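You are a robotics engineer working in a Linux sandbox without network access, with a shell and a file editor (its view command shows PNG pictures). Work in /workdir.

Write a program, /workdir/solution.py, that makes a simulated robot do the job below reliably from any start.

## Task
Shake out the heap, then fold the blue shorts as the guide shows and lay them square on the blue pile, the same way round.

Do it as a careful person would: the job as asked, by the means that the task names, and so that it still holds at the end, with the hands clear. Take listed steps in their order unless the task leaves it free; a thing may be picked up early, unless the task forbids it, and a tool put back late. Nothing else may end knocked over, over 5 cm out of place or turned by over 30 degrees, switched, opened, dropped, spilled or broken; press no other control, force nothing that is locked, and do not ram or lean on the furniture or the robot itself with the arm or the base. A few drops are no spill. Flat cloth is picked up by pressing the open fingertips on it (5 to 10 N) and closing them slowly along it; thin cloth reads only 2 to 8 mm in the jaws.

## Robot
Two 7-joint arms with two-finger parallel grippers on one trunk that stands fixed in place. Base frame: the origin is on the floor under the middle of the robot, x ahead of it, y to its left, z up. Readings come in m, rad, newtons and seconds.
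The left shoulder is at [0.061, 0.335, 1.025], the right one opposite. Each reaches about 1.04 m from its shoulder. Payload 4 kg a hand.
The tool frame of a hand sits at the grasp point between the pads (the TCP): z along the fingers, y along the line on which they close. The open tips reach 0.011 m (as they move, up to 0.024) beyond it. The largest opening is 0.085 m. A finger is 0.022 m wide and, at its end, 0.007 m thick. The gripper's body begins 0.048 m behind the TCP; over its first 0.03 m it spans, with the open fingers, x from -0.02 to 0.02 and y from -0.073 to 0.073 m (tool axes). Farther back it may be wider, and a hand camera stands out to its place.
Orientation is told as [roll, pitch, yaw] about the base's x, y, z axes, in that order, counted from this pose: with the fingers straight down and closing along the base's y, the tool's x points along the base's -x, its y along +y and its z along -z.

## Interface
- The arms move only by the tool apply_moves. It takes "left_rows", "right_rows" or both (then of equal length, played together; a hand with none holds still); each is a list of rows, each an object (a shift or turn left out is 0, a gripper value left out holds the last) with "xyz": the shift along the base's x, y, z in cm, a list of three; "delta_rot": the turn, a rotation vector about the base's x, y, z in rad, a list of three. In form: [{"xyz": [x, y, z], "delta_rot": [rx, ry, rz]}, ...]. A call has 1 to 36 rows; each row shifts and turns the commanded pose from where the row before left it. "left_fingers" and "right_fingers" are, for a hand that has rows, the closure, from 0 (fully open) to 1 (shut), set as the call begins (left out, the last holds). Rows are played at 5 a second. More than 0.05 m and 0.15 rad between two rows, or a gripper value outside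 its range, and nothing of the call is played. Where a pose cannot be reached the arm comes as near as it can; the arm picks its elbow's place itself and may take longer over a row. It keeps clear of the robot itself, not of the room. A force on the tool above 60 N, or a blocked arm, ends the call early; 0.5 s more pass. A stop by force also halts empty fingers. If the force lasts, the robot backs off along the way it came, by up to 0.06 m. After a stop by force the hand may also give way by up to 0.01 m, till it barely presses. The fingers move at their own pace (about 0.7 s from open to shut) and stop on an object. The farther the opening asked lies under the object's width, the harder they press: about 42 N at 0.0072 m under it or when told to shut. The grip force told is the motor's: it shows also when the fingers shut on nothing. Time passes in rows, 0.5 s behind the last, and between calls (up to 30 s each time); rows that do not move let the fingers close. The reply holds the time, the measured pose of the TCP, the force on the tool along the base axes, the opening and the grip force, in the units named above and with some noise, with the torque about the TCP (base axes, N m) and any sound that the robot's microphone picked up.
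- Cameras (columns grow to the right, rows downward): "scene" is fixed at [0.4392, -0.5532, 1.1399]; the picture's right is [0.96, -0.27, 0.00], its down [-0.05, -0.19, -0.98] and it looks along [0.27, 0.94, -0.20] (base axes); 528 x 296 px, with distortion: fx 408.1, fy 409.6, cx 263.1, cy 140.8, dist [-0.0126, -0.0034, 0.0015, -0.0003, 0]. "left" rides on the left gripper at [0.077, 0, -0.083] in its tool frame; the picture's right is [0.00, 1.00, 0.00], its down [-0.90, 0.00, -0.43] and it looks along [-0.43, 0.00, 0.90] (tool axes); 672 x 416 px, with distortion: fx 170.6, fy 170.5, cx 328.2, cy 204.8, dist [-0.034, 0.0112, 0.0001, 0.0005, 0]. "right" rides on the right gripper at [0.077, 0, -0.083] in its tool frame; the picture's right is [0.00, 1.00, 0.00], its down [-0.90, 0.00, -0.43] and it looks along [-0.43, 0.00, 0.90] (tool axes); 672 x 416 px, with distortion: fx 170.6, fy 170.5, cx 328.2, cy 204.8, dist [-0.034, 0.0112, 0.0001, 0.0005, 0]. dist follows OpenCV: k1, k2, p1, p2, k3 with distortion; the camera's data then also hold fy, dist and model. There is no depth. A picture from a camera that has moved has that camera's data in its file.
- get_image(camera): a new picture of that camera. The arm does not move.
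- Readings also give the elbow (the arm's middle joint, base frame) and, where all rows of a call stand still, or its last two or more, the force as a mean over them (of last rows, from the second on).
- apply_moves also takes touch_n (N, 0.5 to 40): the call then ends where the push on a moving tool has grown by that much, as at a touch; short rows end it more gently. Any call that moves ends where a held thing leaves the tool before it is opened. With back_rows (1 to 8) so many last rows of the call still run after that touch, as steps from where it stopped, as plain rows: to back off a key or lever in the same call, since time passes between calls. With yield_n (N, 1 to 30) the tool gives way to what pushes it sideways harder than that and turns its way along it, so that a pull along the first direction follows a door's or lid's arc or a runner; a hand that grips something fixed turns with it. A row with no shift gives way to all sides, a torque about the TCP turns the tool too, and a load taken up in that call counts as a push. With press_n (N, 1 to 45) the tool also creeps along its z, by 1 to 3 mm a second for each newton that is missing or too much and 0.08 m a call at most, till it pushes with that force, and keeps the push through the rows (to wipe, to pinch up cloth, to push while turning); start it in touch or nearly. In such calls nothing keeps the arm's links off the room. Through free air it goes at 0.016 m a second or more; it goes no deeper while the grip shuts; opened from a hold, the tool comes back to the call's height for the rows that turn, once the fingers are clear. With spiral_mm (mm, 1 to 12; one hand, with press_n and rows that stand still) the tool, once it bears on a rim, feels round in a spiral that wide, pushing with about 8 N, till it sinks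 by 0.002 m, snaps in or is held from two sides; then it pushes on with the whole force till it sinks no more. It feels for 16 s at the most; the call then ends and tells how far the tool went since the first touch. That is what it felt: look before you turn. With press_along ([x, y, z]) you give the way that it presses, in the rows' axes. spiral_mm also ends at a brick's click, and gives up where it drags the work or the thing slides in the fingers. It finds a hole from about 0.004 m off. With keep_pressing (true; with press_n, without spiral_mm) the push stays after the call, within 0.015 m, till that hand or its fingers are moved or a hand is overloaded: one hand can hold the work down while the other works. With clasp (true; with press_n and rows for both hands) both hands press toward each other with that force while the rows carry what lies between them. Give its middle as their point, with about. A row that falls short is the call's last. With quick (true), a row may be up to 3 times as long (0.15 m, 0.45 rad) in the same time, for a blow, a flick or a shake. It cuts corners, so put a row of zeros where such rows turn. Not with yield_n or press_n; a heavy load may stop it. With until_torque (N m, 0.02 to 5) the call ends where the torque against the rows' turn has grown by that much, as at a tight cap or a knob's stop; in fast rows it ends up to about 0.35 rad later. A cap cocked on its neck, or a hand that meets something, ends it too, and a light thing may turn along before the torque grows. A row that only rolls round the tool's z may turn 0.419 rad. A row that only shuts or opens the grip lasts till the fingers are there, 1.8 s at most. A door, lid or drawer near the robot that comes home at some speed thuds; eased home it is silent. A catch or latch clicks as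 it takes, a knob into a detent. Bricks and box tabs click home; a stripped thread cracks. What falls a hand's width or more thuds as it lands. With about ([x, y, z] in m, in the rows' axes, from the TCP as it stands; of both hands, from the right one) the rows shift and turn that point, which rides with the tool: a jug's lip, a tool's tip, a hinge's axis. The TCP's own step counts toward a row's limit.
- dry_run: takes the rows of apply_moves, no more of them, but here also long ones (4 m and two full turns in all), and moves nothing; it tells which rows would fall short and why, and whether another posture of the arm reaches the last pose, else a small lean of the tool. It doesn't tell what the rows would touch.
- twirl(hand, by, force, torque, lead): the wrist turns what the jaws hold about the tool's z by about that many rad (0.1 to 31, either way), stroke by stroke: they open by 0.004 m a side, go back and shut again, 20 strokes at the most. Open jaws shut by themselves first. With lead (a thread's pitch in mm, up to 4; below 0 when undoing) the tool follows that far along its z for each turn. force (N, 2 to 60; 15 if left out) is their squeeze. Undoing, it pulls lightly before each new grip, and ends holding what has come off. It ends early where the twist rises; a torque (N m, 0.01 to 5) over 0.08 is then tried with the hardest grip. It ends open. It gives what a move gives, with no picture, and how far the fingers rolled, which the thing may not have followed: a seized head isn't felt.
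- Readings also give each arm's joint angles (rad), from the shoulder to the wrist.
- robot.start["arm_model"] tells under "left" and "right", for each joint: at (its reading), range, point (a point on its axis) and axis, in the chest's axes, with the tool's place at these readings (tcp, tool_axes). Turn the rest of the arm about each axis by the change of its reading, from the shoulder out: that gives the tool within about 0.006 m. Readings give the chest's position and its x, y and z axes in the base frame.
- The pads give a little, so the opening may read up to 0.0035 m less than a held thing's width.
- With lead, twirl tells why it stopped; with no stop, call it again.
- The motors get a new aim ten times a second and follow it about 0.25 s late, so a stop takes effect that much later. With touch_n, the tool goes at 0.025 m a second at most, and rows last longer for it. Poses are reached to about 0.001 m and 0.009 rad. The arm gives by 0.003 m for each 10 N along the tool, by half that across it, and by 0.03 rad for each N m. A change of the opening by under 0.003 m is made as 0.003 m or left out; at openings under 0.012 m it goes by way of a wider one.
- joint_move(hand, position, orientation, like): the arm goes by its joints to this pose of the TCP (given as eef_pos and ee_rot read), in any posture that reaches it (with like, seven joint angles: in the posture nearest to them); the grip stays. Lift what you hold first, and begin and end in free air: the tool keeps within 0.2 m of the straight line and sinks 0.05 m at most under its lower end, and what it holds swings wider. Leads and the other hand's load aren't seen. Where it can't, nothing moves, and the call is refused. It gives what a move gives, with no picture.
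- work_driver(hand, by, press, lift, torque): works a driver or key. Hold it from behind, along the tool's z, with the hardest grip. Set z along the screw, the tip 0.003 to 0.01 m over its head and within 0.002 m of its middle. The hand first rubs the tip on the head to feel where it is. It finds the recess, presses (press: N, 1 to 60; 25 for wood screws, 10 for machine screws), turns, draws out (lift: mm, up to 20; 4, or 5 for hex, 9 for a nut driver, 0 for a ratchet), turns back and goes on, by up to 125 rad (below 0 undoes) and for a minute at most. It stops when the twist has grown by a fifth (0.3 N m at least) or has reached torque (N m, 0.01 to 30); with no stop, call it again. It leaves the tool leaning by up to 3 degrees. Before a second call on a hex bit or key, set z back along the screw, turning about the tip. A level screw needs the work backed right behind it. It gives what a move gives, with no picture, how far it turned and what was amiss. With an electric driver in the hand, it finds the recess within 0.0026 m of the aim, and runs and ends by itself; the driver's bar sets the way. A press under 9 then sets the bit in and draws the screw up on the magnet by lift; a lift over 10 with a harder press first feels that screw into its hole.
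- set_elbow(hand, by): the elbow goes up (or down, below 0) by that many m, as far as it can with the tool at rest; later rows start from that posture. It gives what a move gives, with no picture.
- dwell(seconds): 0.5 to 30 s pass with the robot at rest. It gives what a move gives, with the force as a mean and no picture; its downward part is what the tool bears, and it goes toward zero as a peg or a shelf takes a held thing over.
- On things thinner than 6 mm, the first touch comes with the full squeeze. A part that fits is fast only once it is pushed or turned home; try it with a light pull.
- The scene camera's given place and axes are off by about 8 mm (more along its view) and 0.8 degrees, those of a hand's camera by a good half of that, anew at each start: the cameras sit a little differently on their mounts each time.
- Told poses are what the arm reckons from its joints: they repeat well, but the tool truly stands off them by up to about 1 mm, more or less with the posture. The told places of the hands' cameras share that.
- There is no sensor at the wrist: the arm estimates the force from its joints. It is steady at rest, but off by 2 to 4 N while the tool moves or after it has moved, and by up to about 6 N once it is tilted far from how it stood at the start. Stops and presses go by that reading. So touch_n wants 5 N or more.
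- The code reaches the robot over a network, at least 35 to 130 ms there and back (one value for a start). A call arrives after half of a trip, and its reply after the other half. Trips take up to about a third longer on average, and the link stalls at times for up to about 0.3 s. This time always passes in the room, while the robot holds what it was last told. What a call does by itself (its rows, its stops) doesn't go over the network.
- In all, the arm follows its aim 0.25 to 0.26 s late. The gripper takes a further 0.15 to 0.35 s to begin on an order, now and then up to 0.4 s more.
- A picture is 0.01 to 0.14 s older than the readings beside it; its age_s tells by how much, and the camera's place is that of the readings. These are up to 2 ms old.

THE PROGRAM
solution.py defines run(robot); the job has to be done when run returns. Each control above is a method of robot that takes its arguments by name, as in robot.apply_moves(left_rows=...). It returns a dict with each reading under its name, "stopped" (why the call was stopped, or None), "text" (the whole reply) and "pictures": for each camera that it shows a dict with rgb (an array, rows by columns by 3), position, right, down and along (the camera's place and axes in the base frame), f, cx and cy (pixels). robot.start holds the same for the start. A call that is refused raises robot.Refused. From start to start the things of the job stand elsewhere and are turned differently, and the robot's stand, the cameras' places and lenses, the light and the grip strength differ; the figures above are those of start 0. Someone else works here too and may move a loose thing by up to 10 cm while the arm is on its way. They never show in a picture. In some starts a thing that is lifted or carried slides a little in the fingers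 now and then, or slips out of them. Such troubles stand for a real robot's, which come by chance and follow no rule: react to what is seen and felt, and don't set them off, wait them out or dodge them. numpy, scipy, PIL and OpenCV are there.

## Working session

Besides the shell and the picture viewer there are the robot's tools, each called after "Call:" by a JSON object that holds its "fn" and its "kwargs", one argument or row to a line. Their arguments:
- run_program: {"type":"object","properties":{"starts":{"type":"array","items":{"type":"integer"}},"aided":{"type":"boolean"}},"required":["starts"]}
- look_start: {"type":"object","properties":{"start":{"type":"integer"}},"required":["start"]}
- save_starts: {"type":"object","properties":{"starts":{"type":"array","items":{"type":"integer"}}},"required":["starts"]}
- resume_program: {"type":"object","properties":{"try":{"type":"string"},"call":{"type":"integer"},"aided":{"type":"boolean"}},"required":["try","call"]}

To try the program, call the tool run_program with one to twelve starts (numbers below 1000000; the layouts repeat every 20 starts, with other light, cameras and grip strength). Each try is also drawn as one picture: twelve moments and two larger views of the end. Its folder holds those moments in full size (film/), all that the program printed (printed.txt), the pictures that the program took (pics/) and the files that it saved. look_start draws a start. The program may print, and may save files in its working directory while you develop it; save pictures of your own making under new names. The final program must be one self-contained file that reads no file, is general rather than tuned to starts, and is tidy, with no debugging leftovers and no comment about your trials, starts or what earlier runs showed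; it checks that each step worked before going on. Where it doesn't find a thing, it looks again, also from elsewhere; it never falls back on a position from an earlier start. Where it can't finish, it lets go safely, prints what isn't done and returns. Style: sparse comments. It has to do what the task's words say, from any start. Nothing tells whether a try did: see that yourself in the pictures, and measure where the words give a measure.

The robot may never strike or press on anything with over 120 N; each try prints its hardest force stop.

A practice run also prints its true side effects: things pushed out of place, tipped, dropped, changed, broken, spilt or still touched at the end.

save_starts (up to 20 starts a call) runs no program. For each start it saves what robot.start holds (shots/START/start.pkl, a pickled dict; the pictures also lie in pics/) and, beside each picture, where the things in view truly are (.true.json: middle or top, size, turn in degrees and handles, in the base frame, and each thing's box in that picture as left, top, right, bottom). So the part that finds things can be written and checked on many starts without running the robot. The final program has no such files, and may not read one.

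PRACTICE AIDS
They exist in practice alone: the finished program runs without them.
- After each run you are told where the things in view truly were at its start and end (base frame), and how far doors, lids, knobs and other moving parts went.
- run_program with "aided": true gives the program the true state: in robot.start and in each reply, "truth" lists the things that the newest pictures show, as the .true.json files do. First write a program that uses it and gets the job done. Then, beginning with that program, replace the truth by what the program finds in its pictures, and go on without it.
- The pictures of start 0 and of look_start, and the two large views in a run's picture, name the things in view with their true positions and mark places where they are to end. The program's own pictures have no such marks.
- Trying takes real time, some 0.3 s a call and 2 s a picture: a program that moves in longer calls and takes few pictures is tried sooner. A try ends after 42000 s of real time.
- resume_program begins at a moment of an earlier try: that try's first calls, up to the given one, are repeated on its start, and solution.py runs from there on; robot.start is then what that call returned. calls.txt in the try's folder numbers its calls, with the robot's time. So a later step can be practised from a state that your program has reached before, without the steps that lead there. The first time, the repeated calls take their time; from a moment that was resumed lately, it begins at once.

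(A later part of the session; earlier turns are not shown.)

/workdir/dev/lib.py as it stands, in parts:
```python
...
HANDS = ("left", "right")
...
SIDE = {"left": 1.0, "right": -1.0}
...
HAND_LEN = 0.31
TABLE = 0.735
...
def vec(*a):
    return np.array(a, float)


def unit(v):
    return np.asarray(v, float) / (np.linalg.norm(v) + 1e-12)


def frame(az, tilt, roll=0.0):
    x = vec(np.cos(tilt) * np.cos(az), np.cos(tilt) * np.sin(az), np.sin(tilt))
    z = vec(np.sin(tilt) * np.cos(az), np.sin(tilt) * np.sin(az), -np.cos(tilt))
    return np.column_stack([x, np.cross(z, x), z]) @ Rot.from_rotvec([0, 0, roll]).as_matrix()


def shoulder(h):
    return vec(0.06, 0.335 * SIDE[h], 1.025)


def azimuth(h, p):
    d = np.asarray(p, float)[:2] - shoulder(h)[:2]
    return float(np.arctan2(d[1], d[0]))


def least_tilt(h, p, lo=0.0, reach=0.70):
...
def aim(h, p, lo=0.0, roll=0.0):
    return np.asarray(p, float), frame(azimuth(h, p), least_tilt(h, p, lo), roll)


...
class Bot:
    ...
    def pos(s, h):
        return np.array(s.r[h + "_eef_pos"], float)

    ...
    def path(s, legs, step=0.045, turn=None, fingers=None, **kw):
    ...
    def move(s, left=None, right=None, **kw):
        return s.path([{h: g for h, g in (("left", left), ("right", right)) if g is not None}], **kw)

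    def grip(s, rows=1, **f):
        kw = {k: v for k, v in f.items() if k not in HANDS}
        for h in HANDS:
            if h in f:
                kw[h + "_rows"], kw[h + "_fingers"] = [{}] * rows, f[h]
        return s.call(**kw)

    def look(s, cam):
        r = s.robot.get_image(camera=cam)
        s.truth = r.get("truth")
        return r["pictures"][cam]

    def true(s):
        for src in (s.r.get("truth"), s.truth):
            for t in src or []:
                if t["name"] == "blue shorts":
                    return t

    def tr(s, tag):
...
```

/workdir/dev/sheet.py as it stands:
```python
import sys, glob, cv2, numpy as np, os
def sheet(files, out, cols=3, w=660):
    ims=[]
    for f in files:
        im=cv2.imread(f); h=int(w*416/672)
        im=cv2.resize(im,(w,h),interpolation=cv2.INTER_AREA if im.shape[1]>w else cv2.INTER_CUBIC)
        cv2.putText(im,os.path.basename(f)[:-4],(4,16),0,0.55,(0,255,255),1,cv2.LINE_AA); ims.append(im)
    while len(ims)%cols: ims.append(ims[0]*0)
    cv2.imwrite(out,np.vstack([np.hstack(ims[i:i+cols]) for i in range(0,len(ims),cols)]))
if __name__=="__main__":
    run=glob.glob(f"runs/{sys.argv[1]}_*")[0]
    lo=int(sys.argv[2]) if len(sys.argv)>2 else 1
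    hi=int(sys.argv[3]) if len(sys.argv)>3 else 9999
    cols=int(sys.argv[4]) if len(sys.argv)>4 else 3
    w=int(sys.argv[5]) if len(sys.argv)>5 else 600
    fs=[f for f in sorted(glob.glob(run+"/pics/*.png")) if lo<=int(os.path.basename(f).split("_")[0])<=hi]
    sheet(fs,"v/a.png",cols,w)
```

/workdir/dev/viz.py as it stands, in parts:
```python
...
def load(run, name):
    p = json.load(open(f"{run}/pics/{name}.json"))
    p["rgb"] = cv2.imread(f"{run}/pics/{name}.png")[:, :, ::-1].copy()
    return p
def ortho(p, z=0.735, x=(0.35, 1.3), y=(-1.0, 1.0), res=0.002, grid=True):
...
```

```bash
cd /workdir; for s in 0 1 2; do echo == $s; grep -v "^    \(left\|right\)" runs/005_start$s/printed.txt | head -16 | cut -c1-200;  grep "^    left" runs/005_start$s/printed.txt | head -6 | cut -c1-110; done; cat runs/005_start2/calls.txt | tr '\n' ';'; sed -i 's|run=glob.glob(f"runs/{sys.argv\[1\]}_\*")\[0\]|run=glob.glob(f"runs/{sys.argv[1]}*")[0]|' dev/sheet.py; python3 dev/sheet.py 005_start2 1 999 4 480; cp v/a.png v/b.png; python3 dev/sheet.py 005_start1 1 999 4 480
```

```text
== 0
over t=3.0 real=3 stop: None
    own [[0.619, 0.484, 0.736], [0.604, 0.354, 0.736], [0.617, 0.365, 0.763], [0.591, 0.42, 0.737]] neck [0.672, 0.358, 0.803] open 0.21 top 0.844
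down t=5.8 real=13 stop: None
    own [[0.619, 0.484, 0.736], [0.604, 0.354, 0.736], [0.617, 0.363, 0.763], [0.591, 0.42, 0.737]] neck [0.672, 0.366, 0.793] open 0.21 top 0.82
shut t=8.6 real=64 stop: None
    own [[0.619, 0.485, 0.736], [0.604, 0.354, 0.736], [0.615, 0.373, 0.764], [0.589, 0.417, 0.738]] neck [0.652, 0.397, 0.792] open 0.21 top 0.814
hang1 t=17.4 real=174 stop: None
    own [[0.741, 0.401, 1.188], [0.732, 0.344, 1.234], [0.727, 0.306, 1.479], [0.699, 0.282, 1.388]] neck [0.685, 0.271, 1.524] open 0.11 top 1.597
tip [0.716 0.338 1.178] [0.669 0.326 1.22 ] [0.719 0.395 1.199]
seen t=20.9 real=221 stop: None
    own [[0.738, 0.4, 1.188], [0.731, 0.346, 1.235], [0.727, 0.306, 1.479], [0.699, 0.283, 1.387]] neck [0.685, 0.271, 1.524] open 0.11 top 1.597
took t=26.9 real=309 stop: None
    own [[0.777, 0.418, 1.197], [0.733, 0.37, 1.239], [0.727, 0.306, 1.479], [0.702, 0.287, 1.387]] neck [0.685, 0.271, 1.524] open 0.12 top 1.597
both t=34.8 real=421 stop: None
    own [[0.739, 0.264, 0.987], [0.725, 0.207, 1.034], [0.72, 0.162, 1.282], [0.686, 0.147, 1.192]] neck [0.674, 0.136, 1.328] open 0.11 top 1.403
hang2 t=43.9 real=454 stop: None
    left [0.6001, 0.4301, 0.9999] F [-0.6, 0.3, -2.0] w 0.0851 g 0.1 q [-0.66, 0.6, -0.83, 1.4, 0.52, 1.15, -0
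    left [0.6402, 0.4499, 0.7764] F [-2.2, -0.3, 0.7] w 0.0851 g 0.2 q [-0.52, 1.05, -0.66, 1.25, 0.66, 1.05, 
    left [0.6415, 0.4477, 0.781] F [-1.8, -2.8, 9.0] w 0.0095 g 39.7 q [-0.51, 1.04, -0.66, 1.25, 0.65, 1.05, 
    left [0.6587, 0.3327, 1.5437] F [0.2, 1.0, -3.6] w 0.0087 g 36.5 q [-0.82, 0.07, -0.9, 1.07, 0.16, 0.59, -
    left [0.6586, 0.3325, 1.5438] F [0.1, 0.5, -3.4] w 0.0087 g 36.6 q [-0.82, 0.07, -0.9, 1.07, 0.16, 0.59, -
    left [0.6587, 0.3327, 1.5437] F [-0.2, 0.8, -3.1] w 0.0087 g 36.3 q [-0.82, 0.07, -0.9, 1.07, 0.16, 0.59, 
== 1
over t=3.1 real=3 stop: None
    own [[0.62, 0.484, 0.736], [0.604, 0.354, 0.736], [0.617, 0.365, 0.763], [0.591, 0.42, 0.737]] neck [0.672, 0.358, 0.803] open 0.21 top 0.844
down t=6.0 real=9 stop: None
    own [[0.62, 0.484, 0.736], [0.604, 0.354, 0.736], [0.617, 0.365, 0.763], [0.591, 0.42, 0.737]] neck [0.672, 0.358, 0.803] open 0.21 top 0.844
shut t=9.2 real=47 stop: None
    own [[0.62, 0.484, 0.736], [0.604, 0.354, 0.736], [0.617, 0.364, 0.763], [0.591, 0.42, 0.737]] neck [0.672, 0.355, 0.801] open 0.2 top 0.843
hang1 t=17.8 real=126 stop: None
    own [[0.751, 0.317, 1.324], [0.783, 0.313, 1.335], [0.628, 0.311, 1.14], [0.72, 0.397, 1.146]] neck [0.612, 0.387, 1.177] open 0.12 top 1.572
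tip [0.647 0.329 1.153] [0.66  0.331 1.131] [0.646 0.312 1.145]
seen t=20.8 real=154 stop: None
    own [[0.75, 0.313, 1.324], [0.781, 0.308, 1.335], [0.627, 0.312, 1.14], [0.721, 0.391, 1.145]] neck [0.612, 0.385, 1.177] open 0.12 top 1.572
took t=28.1 real=221 stop: None
    own [[0.752, 0.315, 1.325], [0.782, 0.31, 1.335], [0.637, 0.308, 1.142], [0.721, 0.394, 1.146]] neck [0.607, 0.386, 1.178] open 0.12 top 1.572
both t=35.0 real=310 stop: None
    own [[0.757, 0.113, 1.145], [0.771, 0.101, 1.15], [0.644, -0.085, 1.326], [0.709, -0.036, 1.066]] neck [0.688, -0.069, 1.222] open 0.17 top 1.38
hang2 t=44.2 real=418 stop: None
    left [0.6003, 0.4299, 0.9998] F [-0.6, 0.8, -0.5] w 0.0853 g 0.0 q [-0.65, 0.59, -0.81, 1.4, 0.52, 1.14, -
    left [0.7504, 0.4401, 0.7756] F [-0.6, 0.5, 1.9] w 0.0853 g 0.1 q [-0.32, 1.29, -0.66, 0.61, 0.65, 1.35, -
    left [0.7493, 0.4394, 0.7754] F [-3.5, -0.7, 1.7] w 0.004 g 19.6 q [-0.32, 1.29, -0.66, 0.62, 0.65, 1.36, 
    left [0.66, 0.3304, 1.5495] F [-0.7, -0.7, -2.7] w 0.004 g 19.8 q [-0.79, 0.08, -0.88, 1.05, 0.17, 0.59, -
    left [0.66, 0.3307, 1.5494] F [-0.8, -0.5, -3.4] w 0.004 g 19.8 q [-0.79, 0.08, -0.88, 1.05, 0.17, 0.59, -
    left [0.66, 0.3304, 1.5495] F [0.1, -0.1, -2.4] w 0.004 g 19.9 q [-0.79, 0.08, -0.88, 1.05, 0.17, 0.59, -0
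== 2
over t=2.9 real=2 stop: None
    own [[0.62, 0.484, 0.736], [0.604, 0.354, 0.736], [0.617, 0.365, 0.763], [0.591, 0.42, 0.737]] neck [0.672, 0.358, 0.803] open 0.21 top 0.844
down t=6.0 real=13 stop: None
    own [[0.62, 0.484, 0.736], [0.604, 0.354, 0.736], [0.619, 0.359, 0.744], [0.591, 0.42, 0.738]] neck [0.662, 0.355, 0.789] open 0.21 top 0.841
shut t=9.6 real=76 stop: None
    own [[0.62, 0.484, 0.736], [0.607, 0.331, 0.736], [0.622, 0.329, 0.743], [0.595, 0.416, 0.738]] neck [0.631, 0.337, 0.784] open 0.23 top 0.843
hang1 t=15.2 real=148 stop: None
    own [[0.714, 0.294, 1.011], [0.687, 0.287, 1.469], [0.706, 0.349, 1.505], [0.665, 0.321, 1.149]] neck [0.694, 0.322, 1.314] open 0.11 top 1.566
tip [0.699 0.334 1.065] [0.684 0.309 1.033] [0.689 0.302 1.049]
seen t=18.1 real=191 stop: None
    own [[0.694, 0.32, 1.009], [0.688, 0.288, 1.468], [0.706, 0.35, 1.505], [0.67, 0.325, 1.148]] neck [0.696, 0.327, 1.314] open 0.11 top 1.566
took t=25.9 real=300 stop: None
    own [[0.695, 0.325, 1.01], [0.688, 0.288, 1.468], [0.706, 0.35, 1.505], [0.67, 0.327, 1.148]] neck [0.696, 0.328, 1.314] open 0.12 top 1.566
both t=34.0 real=420 stop: None
    own [[0.665, -0.096, 1.29], [0.674, 0.148, 1.288], [0.728, 0.196, 1.317], [0.607, 0.059, 1.009]] neck [0.646, 0.113, 1.166] open 0.18 top 1.381
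hang2 t=43.5 real=517 stop: None
    left [0.5996, 0.4298, 1.0001] F [-1.2, 0.2, -0.8] w 0.0852 g 0.0 q [-0.46, 0.51, -0.45, 1.41, 0.27, 1.08, 
    left [0.6009, 0.3108, 0.7576] F [-2.1, 0.1, 4.9] w 0.0855 g 0.8 q [-0.18, 0.92, -0.39, 1.49, 0.44, 0.82, -
    left [0.6059, 0.3108, 0.7689] F [-0.4, 1.5, 20.6] w 0.0104 g 27.9 q [-0.18, 0.9, -0.39, 1.48, 0.43, 0.82, 
    left [0.6543, 0.3294, 1.5357] F [-2.5, -1.7, -2.2] w 0.0092 g 23.1 q [-0.52, 0.03, -0.53, 1.11, 0.0, 0.58,
    left [0.6542, 0.3297, 1.5356] F [-1.6, -2.8, -1.9] w 0.0092 g 23.0 q [-0.52, 0.03, -0.53, 1.11, 0.0, 0.58,
    left [0.6543, 0.3295, 1.5357] F [-1.6, -3.1, -2.3] w 0.0092 g 23.6 q [-0.52, 0.03, -0.53, 1.11, 0.0, 0.58,
1 2.9 s apply_moves;2 3.0 s get_image;3 6.0 s apply_moves;4 9.6 s apply_moves;5 15.2 s apply_moves;6 15.3 s get_image;7 18.1 s apply_moves;8 18.1 s get_image;9 20.2 s apply_moves;10 20.3 s get_image;11 25.9 s apply_moves;12 25.9 s get_image;13 34.0 s apply_moves;14 34.1 s get_image;15 35.7 s apply_moves;16 43.5 s apply_moves;17 43.5 s get_image;18 46.1 s apply_moves;19 46.2 s get_image;20 47.6 s apply_moves;21 47.7 s get_image;22 50.7 s apply_moves;23 50.7 s get_image;24 58.4 s apply_moves;25 58.5 s get_image;26 58.6 s get_image;27 58.6 s get_image;
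```

View /workdir/v/b.png

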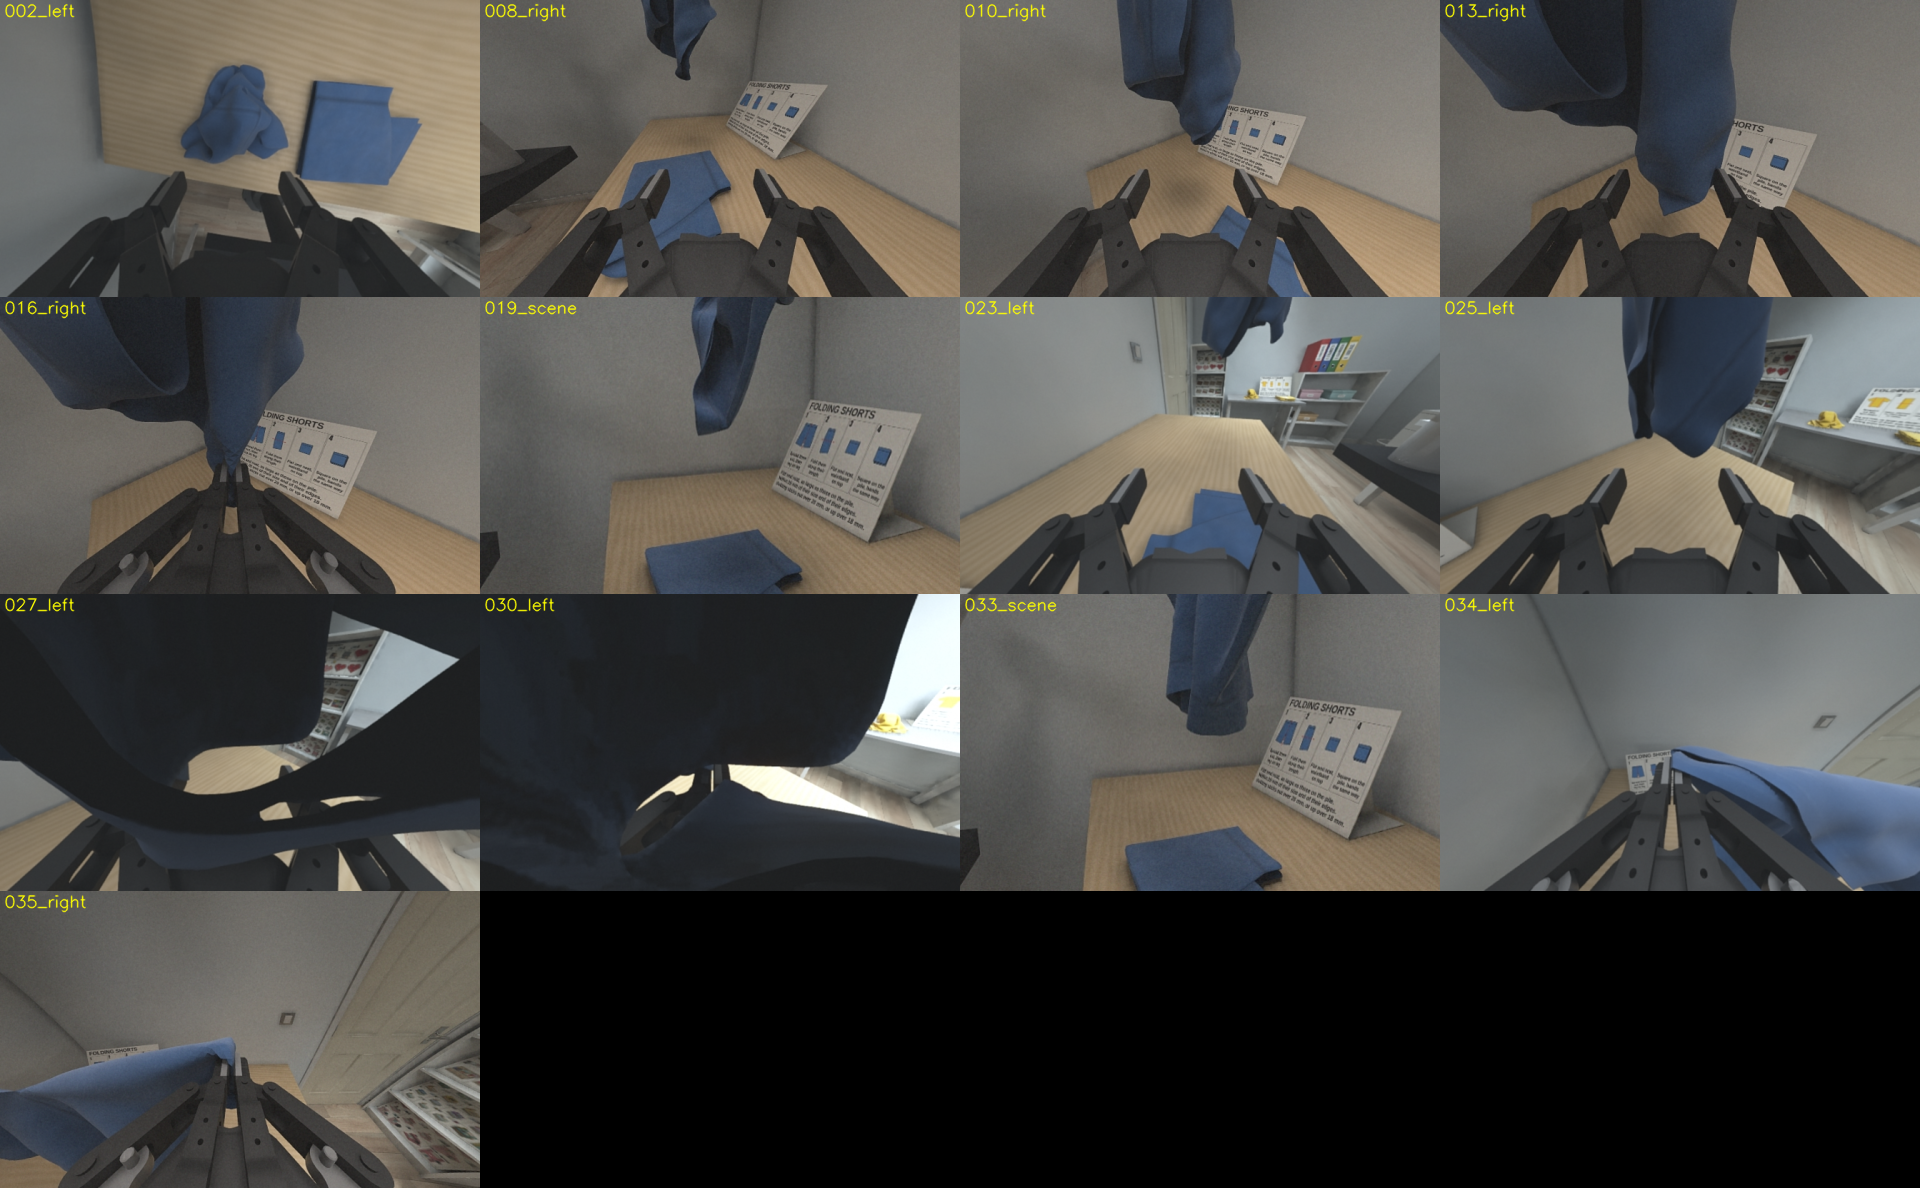

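View /workdir/v/a.png

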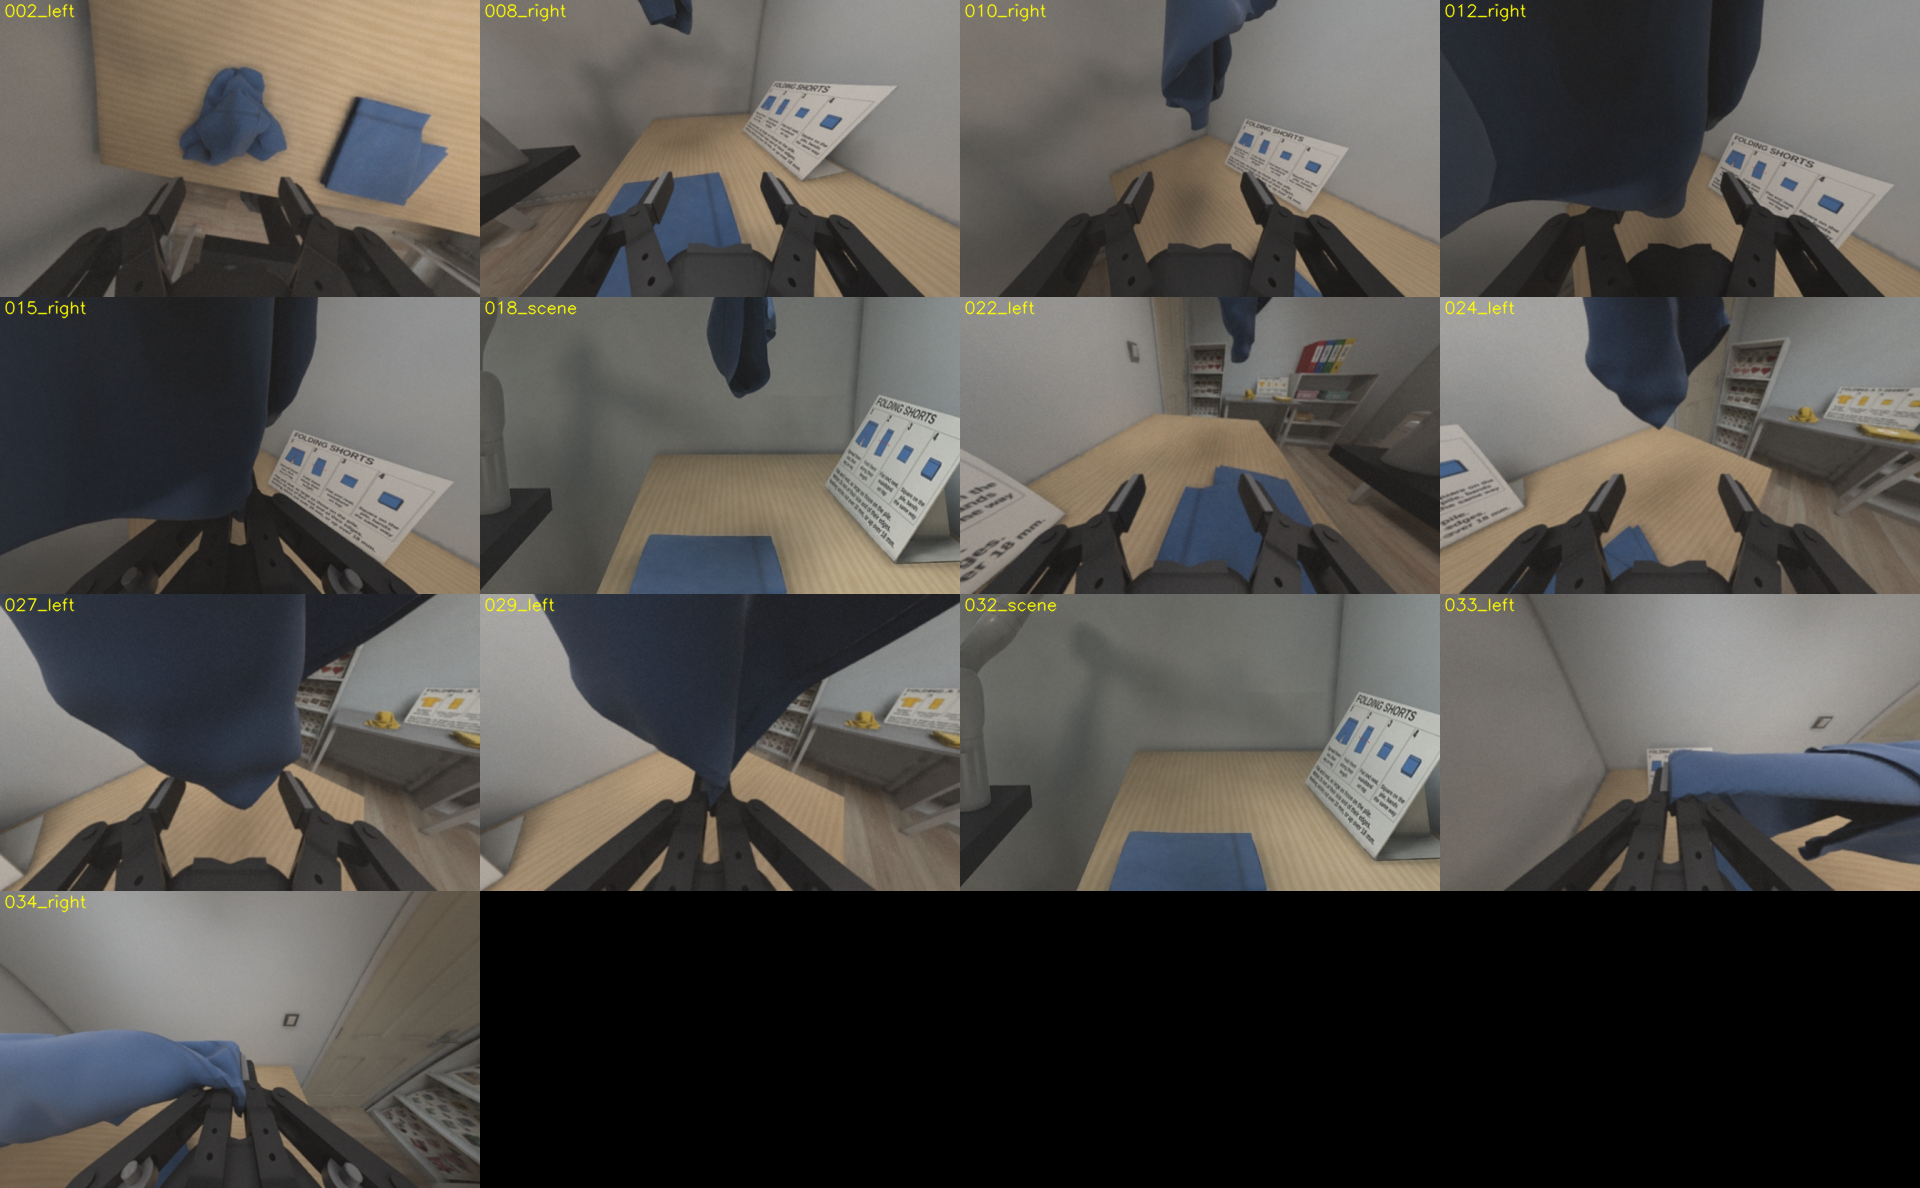

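```bash
cd /workdir; python3 -c "
import sys; sys.path.insert(0,'dev')
from viz import *
a=ortho(load('runs/005_start2','002_left'),z=0.767,x=(0.45,0.9),y=(-0.2,0.3),res=0.0007)
b=ortho(load('runs/003_start0','003_right'),z=0.767,x=(0.45,0.9),y=(-0.25,0.25),res=0.0007)
cv2.imwrite('v/b.png',cv2.convertScaleAbs(np.hstack([a,b]),alpha=1.5))
"
```

```text
(no output)
```

View /workdir/v/b.png

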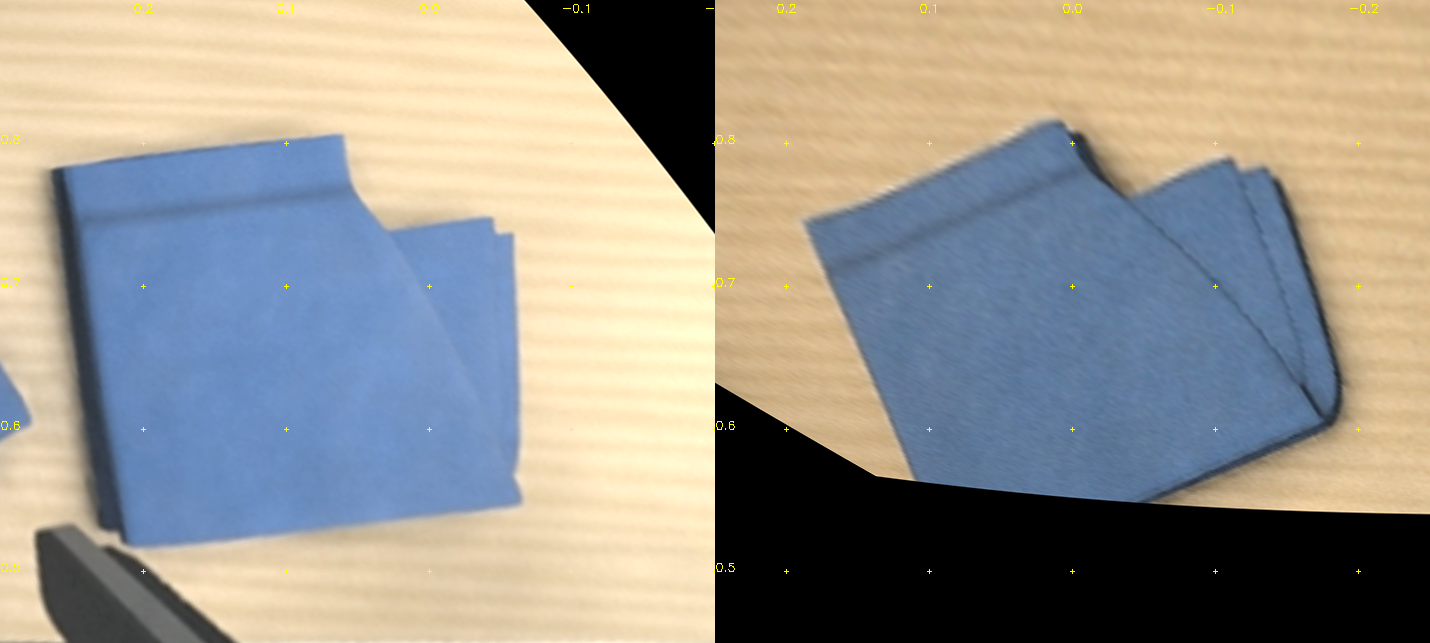

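```bash
cd /workdir; cat > dev/e4.py <<'EOF'


def survey(b):
    b.move(left=aim("left", [0.55, 0.12, 1.12], 0.35), right=(vec(0.50, -0.45, 1.12), frame(0, 0.35)), step=0.08)
    b.look("right")
    b.tr("survey")


def run(robot):
    b = Bot(robot)
    yl, yr = -0.17, -0.77
    def both(x, z, lo=0.9):
        return {"left": aim("left", [x, yl, z], lo), "right": aim("right", [x, yr, z], lo)}
    b.path([{"left": aim("left", [0.55, 0.05, 1.25], 1.2), "right": aim("right", [0.55, -0.55, 1.25], 1.2)}, both(0.5, 1.15)], step=0.07)
    b.tr("over")
    b.look("left")
    b.path([both(0.5, 1.09), both(0.62, 0.96), both(0.75, 0.85), both(0.86, 0.77)], step=0.035)
    b.tr("laid")
    b.grip(left=0.5, right=0.5)
    b.path([{h: (b.pos(h) + [0.02, 0, 0.03], None) for h in HANDS}, {h: (b.pos(h) + [0.0, 0, 0.12], None) for h in HANDS}])
    survey(b)
    b.move(right=(vec(0.62, -0.45, 1.0), frame(0, 0.35)), step=0.08)
    b.look("right")
EOF
cat dev/lib.py dev/e4.py > solution.py
```

```text
(no output)
```

Call:
{"fn": "resume_program", "kwargs": {
  "try": "runs/005_start2",
  "call": 24,
  "aided": true
}}

```text
start 2: the program ran to its end; ended at 72 s after 9 calls; force stops 0; side effects: none; picture: runs/006_start2/film.png
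truly, at the start (base frame, m): blue shorts middle [0.641, 0.435, 0.767], its own corners (two of the hem, then the upper outer ends) [[0.62, 0.484, 0.736], [0.604, 0.354, 0.736], [0.617, 0.365, 0.763], [0.591, 0.42, 0.737]], the middle of its top edge [0.672, 0.358, 0.803], 21% lying open; folded blue shorts middle [0.668, 0.08, 0.759], turned -83.0 degrees; folded blue shorts middle [0.659, 0.079, 0.743], turned -84.0 degrees
truly, at the end (base frame, m): blue shorts middle [0.749, -0.531, 0.742], its own corners (two of the hem, then the upper outer ends) [[0.862, -0.816, 0.718], [0.881, -0.196, 0.748], [0.51, -0.408, 0.743], [0.569, -0.661, 0.737]], the middle of its top edge [0.631, -0.541, 0.736], 70% lying open; folded blue shorts middle [0.668, 0.08, 0.759], turned -83.0 degrees; folded blue shorts middle [0.659, 0.079, 0.743], turned -84.0 degrees
over t=60.8 real=616 stop: None
    left [0.501, -0.1688, 1.1488] F [-1.7, -3.6, -1.7] w 0.0016 g 30.9 q [0.06, 0.84, -1.64, 1.53, 1.54, 1.05, -0.96]
    right [0.5012, -0.7702, 1.1506] F [-0.2, 2.5, -0.5] w 0.0036 g 30.8 q [-1.69, 0.74, -1.66, 1.66, -1.67, -0.99, 2.12]
    own [[0.477, -0.76, 1.089], [0.529, -0.181, 1.114], [0.484, -0.393, 0.757], [0.464, -0.633, 0.776]] neck [0.575, -0.516, 0.797] open 0.21 top 1.165
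laid t=64.9 real=659 stop: None
    left [0.859, -0.1707, 0.7706] F [-0.6, -3.5, 1.0] w 0.0016 g 31.1 q [0.31, 1.61, -1.24, 0.63, 1.9, 0.52, -0.74]
    right [0.8594, -0.7714, 0.7707] F [-0.9, 1.2, 3.1] w 0.0036 g 31.0 q [-0.81, 1.54, -1.16, 0.82, -1.16, -0.56, 2.21]
    own [[0.824, -0.792, 0.73], [0.866, -0.188, 0.743], [0.534, -0.385, 0.743], [0.552, -0.632, 0.738]] neck [0.621, -0.526, 0.736] open 0.65 top 0.792
survey t=69.9 real=703 stop: None
    left [0.5505, 0.1204, 1.1188] F [0.1, -0.3, 0.4] w 0.042 g 0.1 q [-0.36, 0.75, -1.65, 1.34, 1.0, 1.51, -0.68]
    right [0.4999, -0.4508, 1.1202] F [0.6, -0.2, 0.3] w 0.0428 g 0.0 q [-1.29, 0.74, -1.88, 1.57, -2.25, -1.46, 2.64]
    own [[0.863, -0.817, 0.718], [0.881, -0.196, 0.748], [0.51, -0.408, 0.743], [0.569, -0.661, 0.737]] neck [0.631, -0.541, 0.736] open 0.7 top 0.786
```

```bash
cd /workdir; ls runs/006_start2/pics; python3 -c "
import sys,glob,os; sys.path.insert(0,'dev')
from viz import *
r='runs/006_start2'
ns=[os.path.basename(f)[:-4] for f in sorted(glob.glob(r+'/pics/*right.png'))][-2:]
a=[ortho(load(r,n),z=0.74,x=(0.35,1.1),y=(-0.9,-0.05),res=0.001) for n in ns]
cv2.imwrite('v/b.png',cv2.convertScaleAbs(np.hstack(a),alpha=1.4))
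"
```

```text
035_left.json
035_left.png
042_right.json
042_right.png
044_right.json
044_right.png
```

View /workdir/v/b.png

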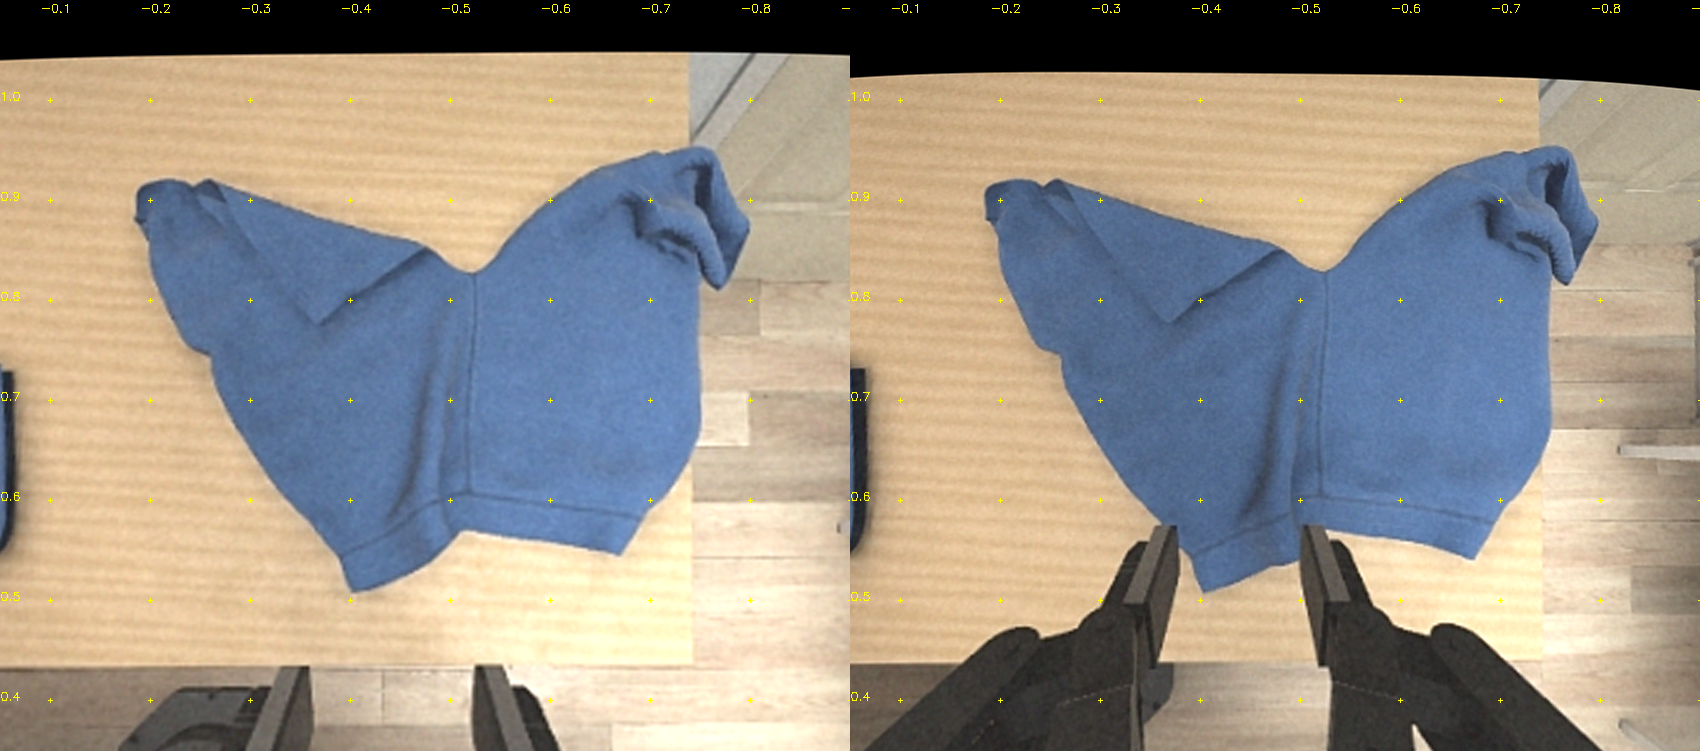

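```bash
cd /workdir; cat >> dev/lib.py <<'EOF'


def wrap(a):
    return (a + np.pi) % (2 * np.pi) - np.pi


def heading(v):
    return float(np.arctan2(v[1], v[0]))


def lean(h, tip, yaw, lo=0.0):
    """Pose with the shut fingertips at tip, leaning outward as far as the reach needs."""
    tip = np.asarray(tip, float)
    az = azimuth(h, tip)
    R = frame(az, least_tilt(h, tip + [0, 0, 0.02], lo, 0.715), wrap(az - yaw))
    return tip - 0.02 * R[:, 2], R


def level(h, tip, yaw, lo=0.0):
    """Pose with the jaws' line level, square to yaw."""
    tip = np.asarray(tip, float)
    for tilt in np.arange(lo, 1.1, 0.02):
        R = frame(yaw, tilt)
        if np.linalg.norm(tip - (HAND_LEN + 0.02) * R[:, 2] - shoulder(h)) < 0.70:
            break
    return tip - 0.021 * R[:, 2] + [0, 0, 0.011 * np.sin(tilt)], R


def jaw_yaw(h, p, closing):
    az = azimuth(h, p)
    return min((wrap(heading(closing) + s * np.pi / 2 - az) for s in (1, -1)), key=abs) + az


def pinch(b, spots, gap=0.05, z=TABLE + 0.003, press=7):
    """spots: {hand: (xy, yaw)}"""
    at = {h: level(h, [p[0], p[1], z], yaw) for h, (p, yaw) in spots.items()}
    up = lambda dz: {h: (p + [0, 0, dz], R) for h, (p, R) in at.items()}
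    b.path([up(0.07), {**up(0.02), "step": 0.05}, {**up(0.002), "step": 0.018}], step=0.08, fingers={h: 1 - gap / 0.085 for h in spots})
    b.tr("  hover")
    b.grip(2, **{h: 1 - gap / 0.085 for h in spots}, press_n=press, press_along=[0, 0, -1])
    b.tr("  pressed")
    b.grip(1, **{h: 1.0 for h in spots}, press_n=press, press_along=[0, 0, -1])
    b.tr("  pinched")


def shake_legs(poses, n=2, amp=0.11):
    legs = []
    for _ in range(n):
        legs.append({**{h: (p - [0, 0, amp], R) for h, (p, R) in poses.items()}, "step": 0.14})
        legs.append({**poses, "step": 0.14})
    return legs


def let_go(b, hands, gap=0.045, away=(0, 0, 0)):
    b.grip(**{h: 1 - gap / 0.085 for h in hands})
    b.path([{**{h: (b.pos(h) + vec(*away) + [0, 0, 0.03], None) for h in hands}, "step": 0.02}, {h: (b.pos(h) + vec(*away) + [0, 0, 0.09], None) for h in hands}])


def survey(b, y=-0.45, tag="survey"):
    b.move(left=aim("left", [0.55, 0.12, 1.0], 0.35), right=(vec(0.50, y, 1.10), frame(0, 0.35)), step=0.09, turn=0.3, fingers={"right": 0.0})
    pic = b.look("right")
    b.tr(tag)
    return pic
EOF
cat > dev/e5.py <<'EOF'


def own(b):
    t = b.true()
    return [np.array(c) for c in t["own_corners"]], np.array(t["neck"])


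def run(robot):
    b = Bot(robot)
    yl, yr = -0.14, -0.72
    def both(x, z, lo=0.9):
        return {"left": aim("left", [x, yl, z], lo), "right": aim("right", [x, yr, z], lo)}
    b.path([{"left": aim("left", [0.55, 0.05, 1.25], 1.2), "right": aim("right", [0.55, -0.55, 1.25], 1.2)}, both(0.5, 1.15)], step=0.07)
    b.path([both(0.5, 1.09), both(0.62, 0.96), both(0.75, 0.85), both(0.84, 0.78)], step=0.045)
    let_go(b, HANDS)
    survey(b)
    c, neck = own(b)
    wl, wr = sorted(c[2:], key=lambda p: -p[1])
    v = unit((wl - wr) * [1, 1, 0]); u = vec(v[1], -v[0], 0)
    pl, pr = wl - 0.018 * v + 0.022 * u, wr + 0.018 * v + 0.022 * u
    yaw = {"left": jaw_yaw("left", pl, u), "right": -np.pi / 2 + heading(u)}
    pinch(b, {"left": (pl, yaw["left"]), "right": (pr, yaw["right"])})
    yaw = {h: -np.pi / 2 for h in HANDS}
    def pair(x, y, z, half=0.178, lo=0.0):
        return {h: lean(h, [x, y + SIDE[h] * half, z], yaw[h], lo) for h in HANDS}
    b.path([pair(0.55, -0.45, 0.85, 0.16), pair(0.6, -0.42, 1.1, lo=0.6), pair(0.62, -0.40, 1.38, lo=1.1)] + shake_legs(pair(0.62, -0.40, 1.38, lo=1.1)), step=0.08)
    b.tr("hang")
    b.look("scene")
    b.path([pair(0.83, -0.42, 1.27, lo=1.1), pair(0.83, -0.42, 1.21, lo=1.1), pair(0.70, -0.43, 1.05, lo=0.8), pair(0.57, -0.44, 0.90, lo=0.4), pair(0.50, -0.44, 0.80), pair(0.45, -0.44, 0.75)], step=0.045)
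    b.tr("laid")
    let_go(b, HANDS)
    survey(b, tag="spread")
    c, neck = own(b)
    wl, wr = sorted(c[2:], key=lambda p: -p[1])
    v = unit((wl - wr) * [1, 1, 0]); u = vec(v[1], -v[0], 0)
    pl, pr = wl - 0.018 * v + 0.022 * u, wr + 0.018 * v + 0.022 * u
    y0 = -np.pi / 2 + heading(u)
    pinch(b, {"right": (pl, y0)})
    legs = []
    for a in np.linspace(0, np.pi, 7)[1:]:
        p = (pl + pr) / 2 + (pl - pr) / 2 * np.cos(a)
        p[2] = TABLE + 0.012 + 0.10 * np.sin(a)
        legs.append({"right": lean("right", p, y0)})
    b.path(legs)
    b.tr("stacked")
    let_go(b, ["right"])
    survey(b, tag="stack")
    mid = (wl + wr) / 2 + 0.022 * u - 0.02 * v
    pinch(b, {"left": (mid, jaw_yaw("left", mid, u)), "right": (pr, y0)}, z=TABLE + 0.006)
    half = np.linalg.norm((mid - pr)[:2]) / 2
    def pair2(x, y, z, lo=0.0, dz=0.012):
        return {h: lean(h, [x, y + SIDE[h] * half, z + SIDE[h] * dz], yaw[h], lo) for h in HANDS}
    b.path([pair2(0.52, -0.45, 0.85), pair2(0.55, -0.36, 1.1, lo=0.5), pair2(0.55, -0.33, 1.36, lo=1.0)] + shake_legs(pair2(0.55, -0.33, 1.36, lo=1.0), 2, 0.08), step=0.07)
    b.tr("hang half")
    b.look("scene")
    b.path([pair2(0.42, -0.33, 1.28, lo=0.7), pair2(0.40, -0.33, 1.10, lo=0.3), pair2(0.55, -0.33, 0.95), pair2(0.70, -0.33, 0.83), pair2(0.82, -0.33, 0.755, dz=0)], step=0.045)
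    b.tr("laid half")
    let_go(b, HANDS)
    survey(b, -0.38, tag="half")
EOF
cat dev/lib.py dev/e5.py > solution.py
```

```text
(no output)
```

Call:
{"fn": "resume_program", "kwargs": {
  "try": "runs/005_start2",
  "call": 24,
  "aided": true
}}

```text
start 2: the program ran to its end; ended at 141 s after 34 calls; force stops 0; side effects: none; picture: runs/007_start2/film.png
truly, at the start (base frame, m): blue shorts middle [0.641, 0.435, 0.767], its own corners (two of the hem, then the upper outer ends) [[0.62, 0.484, 0.736], [0.604, 0.354, 0.736], [0.617, 0.365, 0.763], [0.591, 0.42, 0.737]], the middle of its top edge [0.672, 0.358, 0.803], 21% lying open; folded blue shorts middle [0.668, 0.08, 0.759], turned -83.0 degrees; folded blue shorts middle [0.659, 0.079, 0.743], turned -84.0 degrees
truly, at the end (base frame, m): blue shorts middle [0.639, -0.356, 0.742], its own corners (two of the hem, then the upper outer ends) [[0.409, -0.381, 0.61], [0.662, -0.188, 0.747], [0.779, -0.366, 0.743], [0.637, -0.39, 0.789]], the middle of its top edge [0.785, -0.34, 0.741], 47% lying open; folded blue shorts middle [0.668, 0.08, 0.759], turned -83.0 degrees; folded blue shorts middle [0.659, 0.079, 0.743], turned -84.0 degrees
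   left [0.4481, -0.4991, 0.7631] F [-0.7, -0.4, -0.1] w 0.0504 g 0.1 q [0.74, 1.66, -1.42, 0.64, 1.27, 0.49, 0.29]
    right [0.4547, -0.6323, 0.7656] F [0.2, -1.1, 5.3] w 0.0501 g 1.1 q [-1.09, 0.94, -0.74, 1.66, -2.35, -0.86, 1.65]
    own [[0.797, -0.638, 0.744], [0.547, -0.274, 0.755], [0.41, -0.602, 0.727], [0.432, -0.657, 0.735]] neck [0.471, -0.566, 0.751] open 0.5 top 0.792
  pressed t=117.5 real=955 stop: None
    left [0.4476, -0.4996, 0.758] F [-1.2, 0.2, 0.4] w 0.0508 g 0.1 q [0.74, 1.67, -1.42, 0.64, 1.27, 0.48, 0.3]
    right [0.4549, -0.6324, 0.7654] F [0.1, 0.1, 6.3] w 0.0501 g 1.2 q [-1.09, 0.94, -0.74, 1.66, -2.35, -0.86, 1.64]
    own [[0.797, -0.638, 0.744], [0.547, -0.274, 0.755], [0.409, -0.602, 0.727], [0.432, -0.657, 0.735]] neck [0.471, -0.566, 0.751] open 0.5 top 0.792
  pinched t=120.5 real=1031 stop: None
    left [0.4503, -0.4995, 0.7592] F [1.3, 0.7, 7.1] w 0.0023 g 31.2 q [0.74, 1.67, -1.42, 0.64, 1.26, 0.47, 0.3]
    right [0.4555, -0.6315, 0.7714] F [-1.0, 0.5, 7.9] w 0.0085 g 31.0 q [-1.09, 0.94, -0.74, 1.65, -2.35, -0.88, 1.64]
    own [[0.797, -0.638, 0.744], [0.527, -0.276, 0.756], [0.426, -0.598, 0.741], [0.432, -0.657, 0.735]] neck [0.47, -0.567, 0.754] open 0.49 top 0.797
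hang half t=126.5 real=1180 stop: None
    left [0.5354, -0.2589, 1.3718] F [-1.6, -0.9, -2.4] w 0.0023 g 30.5 q [0.52, 0.6, -1.06, 0.73, 0.94, 0.97, 0.32]
    right [0.5317, -0.3862, 1.3557] F [0.1, -0.8, -0.6] w 0.0072 g 28.5 q [-2.14, 0.3, -2.38, 1.48, -2.61, -0.93, 1.31]
    own [[0.607, -0.399, 0.805], [0.54, -0.178, 1.125], [0.567, -0.365, 1.305], [0.462, -0.345, 1.149]] neck [0.559, -0.336, 1.303] open 0.17 top 1.378
laid half t=134.4 real=1350 stop: None
    left [0.8065, -0.2601, 0.7675] F [-0.6, -0.2, 1.0] w 0.0023 g 30.8 q [0.6, 1.44, -0.21, 0.67, 1.36, 0.08, -0.26]
    right [0.8175, -0.3882, 0.7783] F [-2.9, 0.4, 6.8] w 0.0075 g 28.5 q [-0.22, 1.34, -0.76, 0.51, -2.36, -1.26, 1.44]
    own [[0.411, -0.38, 0.609], [0.663, -0.188, 0.747], [0.79, -0.363, 0.74], [0.638, -0.389, 0.789]] neck [0.786, -0.34, 0.74] open 0.46 top 0.803
half t=141.0 real=1413 stop: None
    left [0.5492, 0.1199, 1.0003] F [0.7, -1.5, -0.8] w 0.0449 g 0.0 q [0.0, 0.4, -0.56, 1.65, 0.32, 0.81, -0.26]
    right [0.4994, -0.3794, 1.1001] F [0.5, 0.1, 0.0] w 0.0852 g 0.0 q [-1.24, 0.49, -1.65, 1.66, -2.49, -1.22, 2.67]
    own [[0.409, -0.381, 0.61], [0.662, -0.188, 0.747], [0.779, -0.366, 0.743], [0.637, -0.39, 0.789]] neck [0.785, -0.34, 0.741] open 0.47 top 0.802
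```

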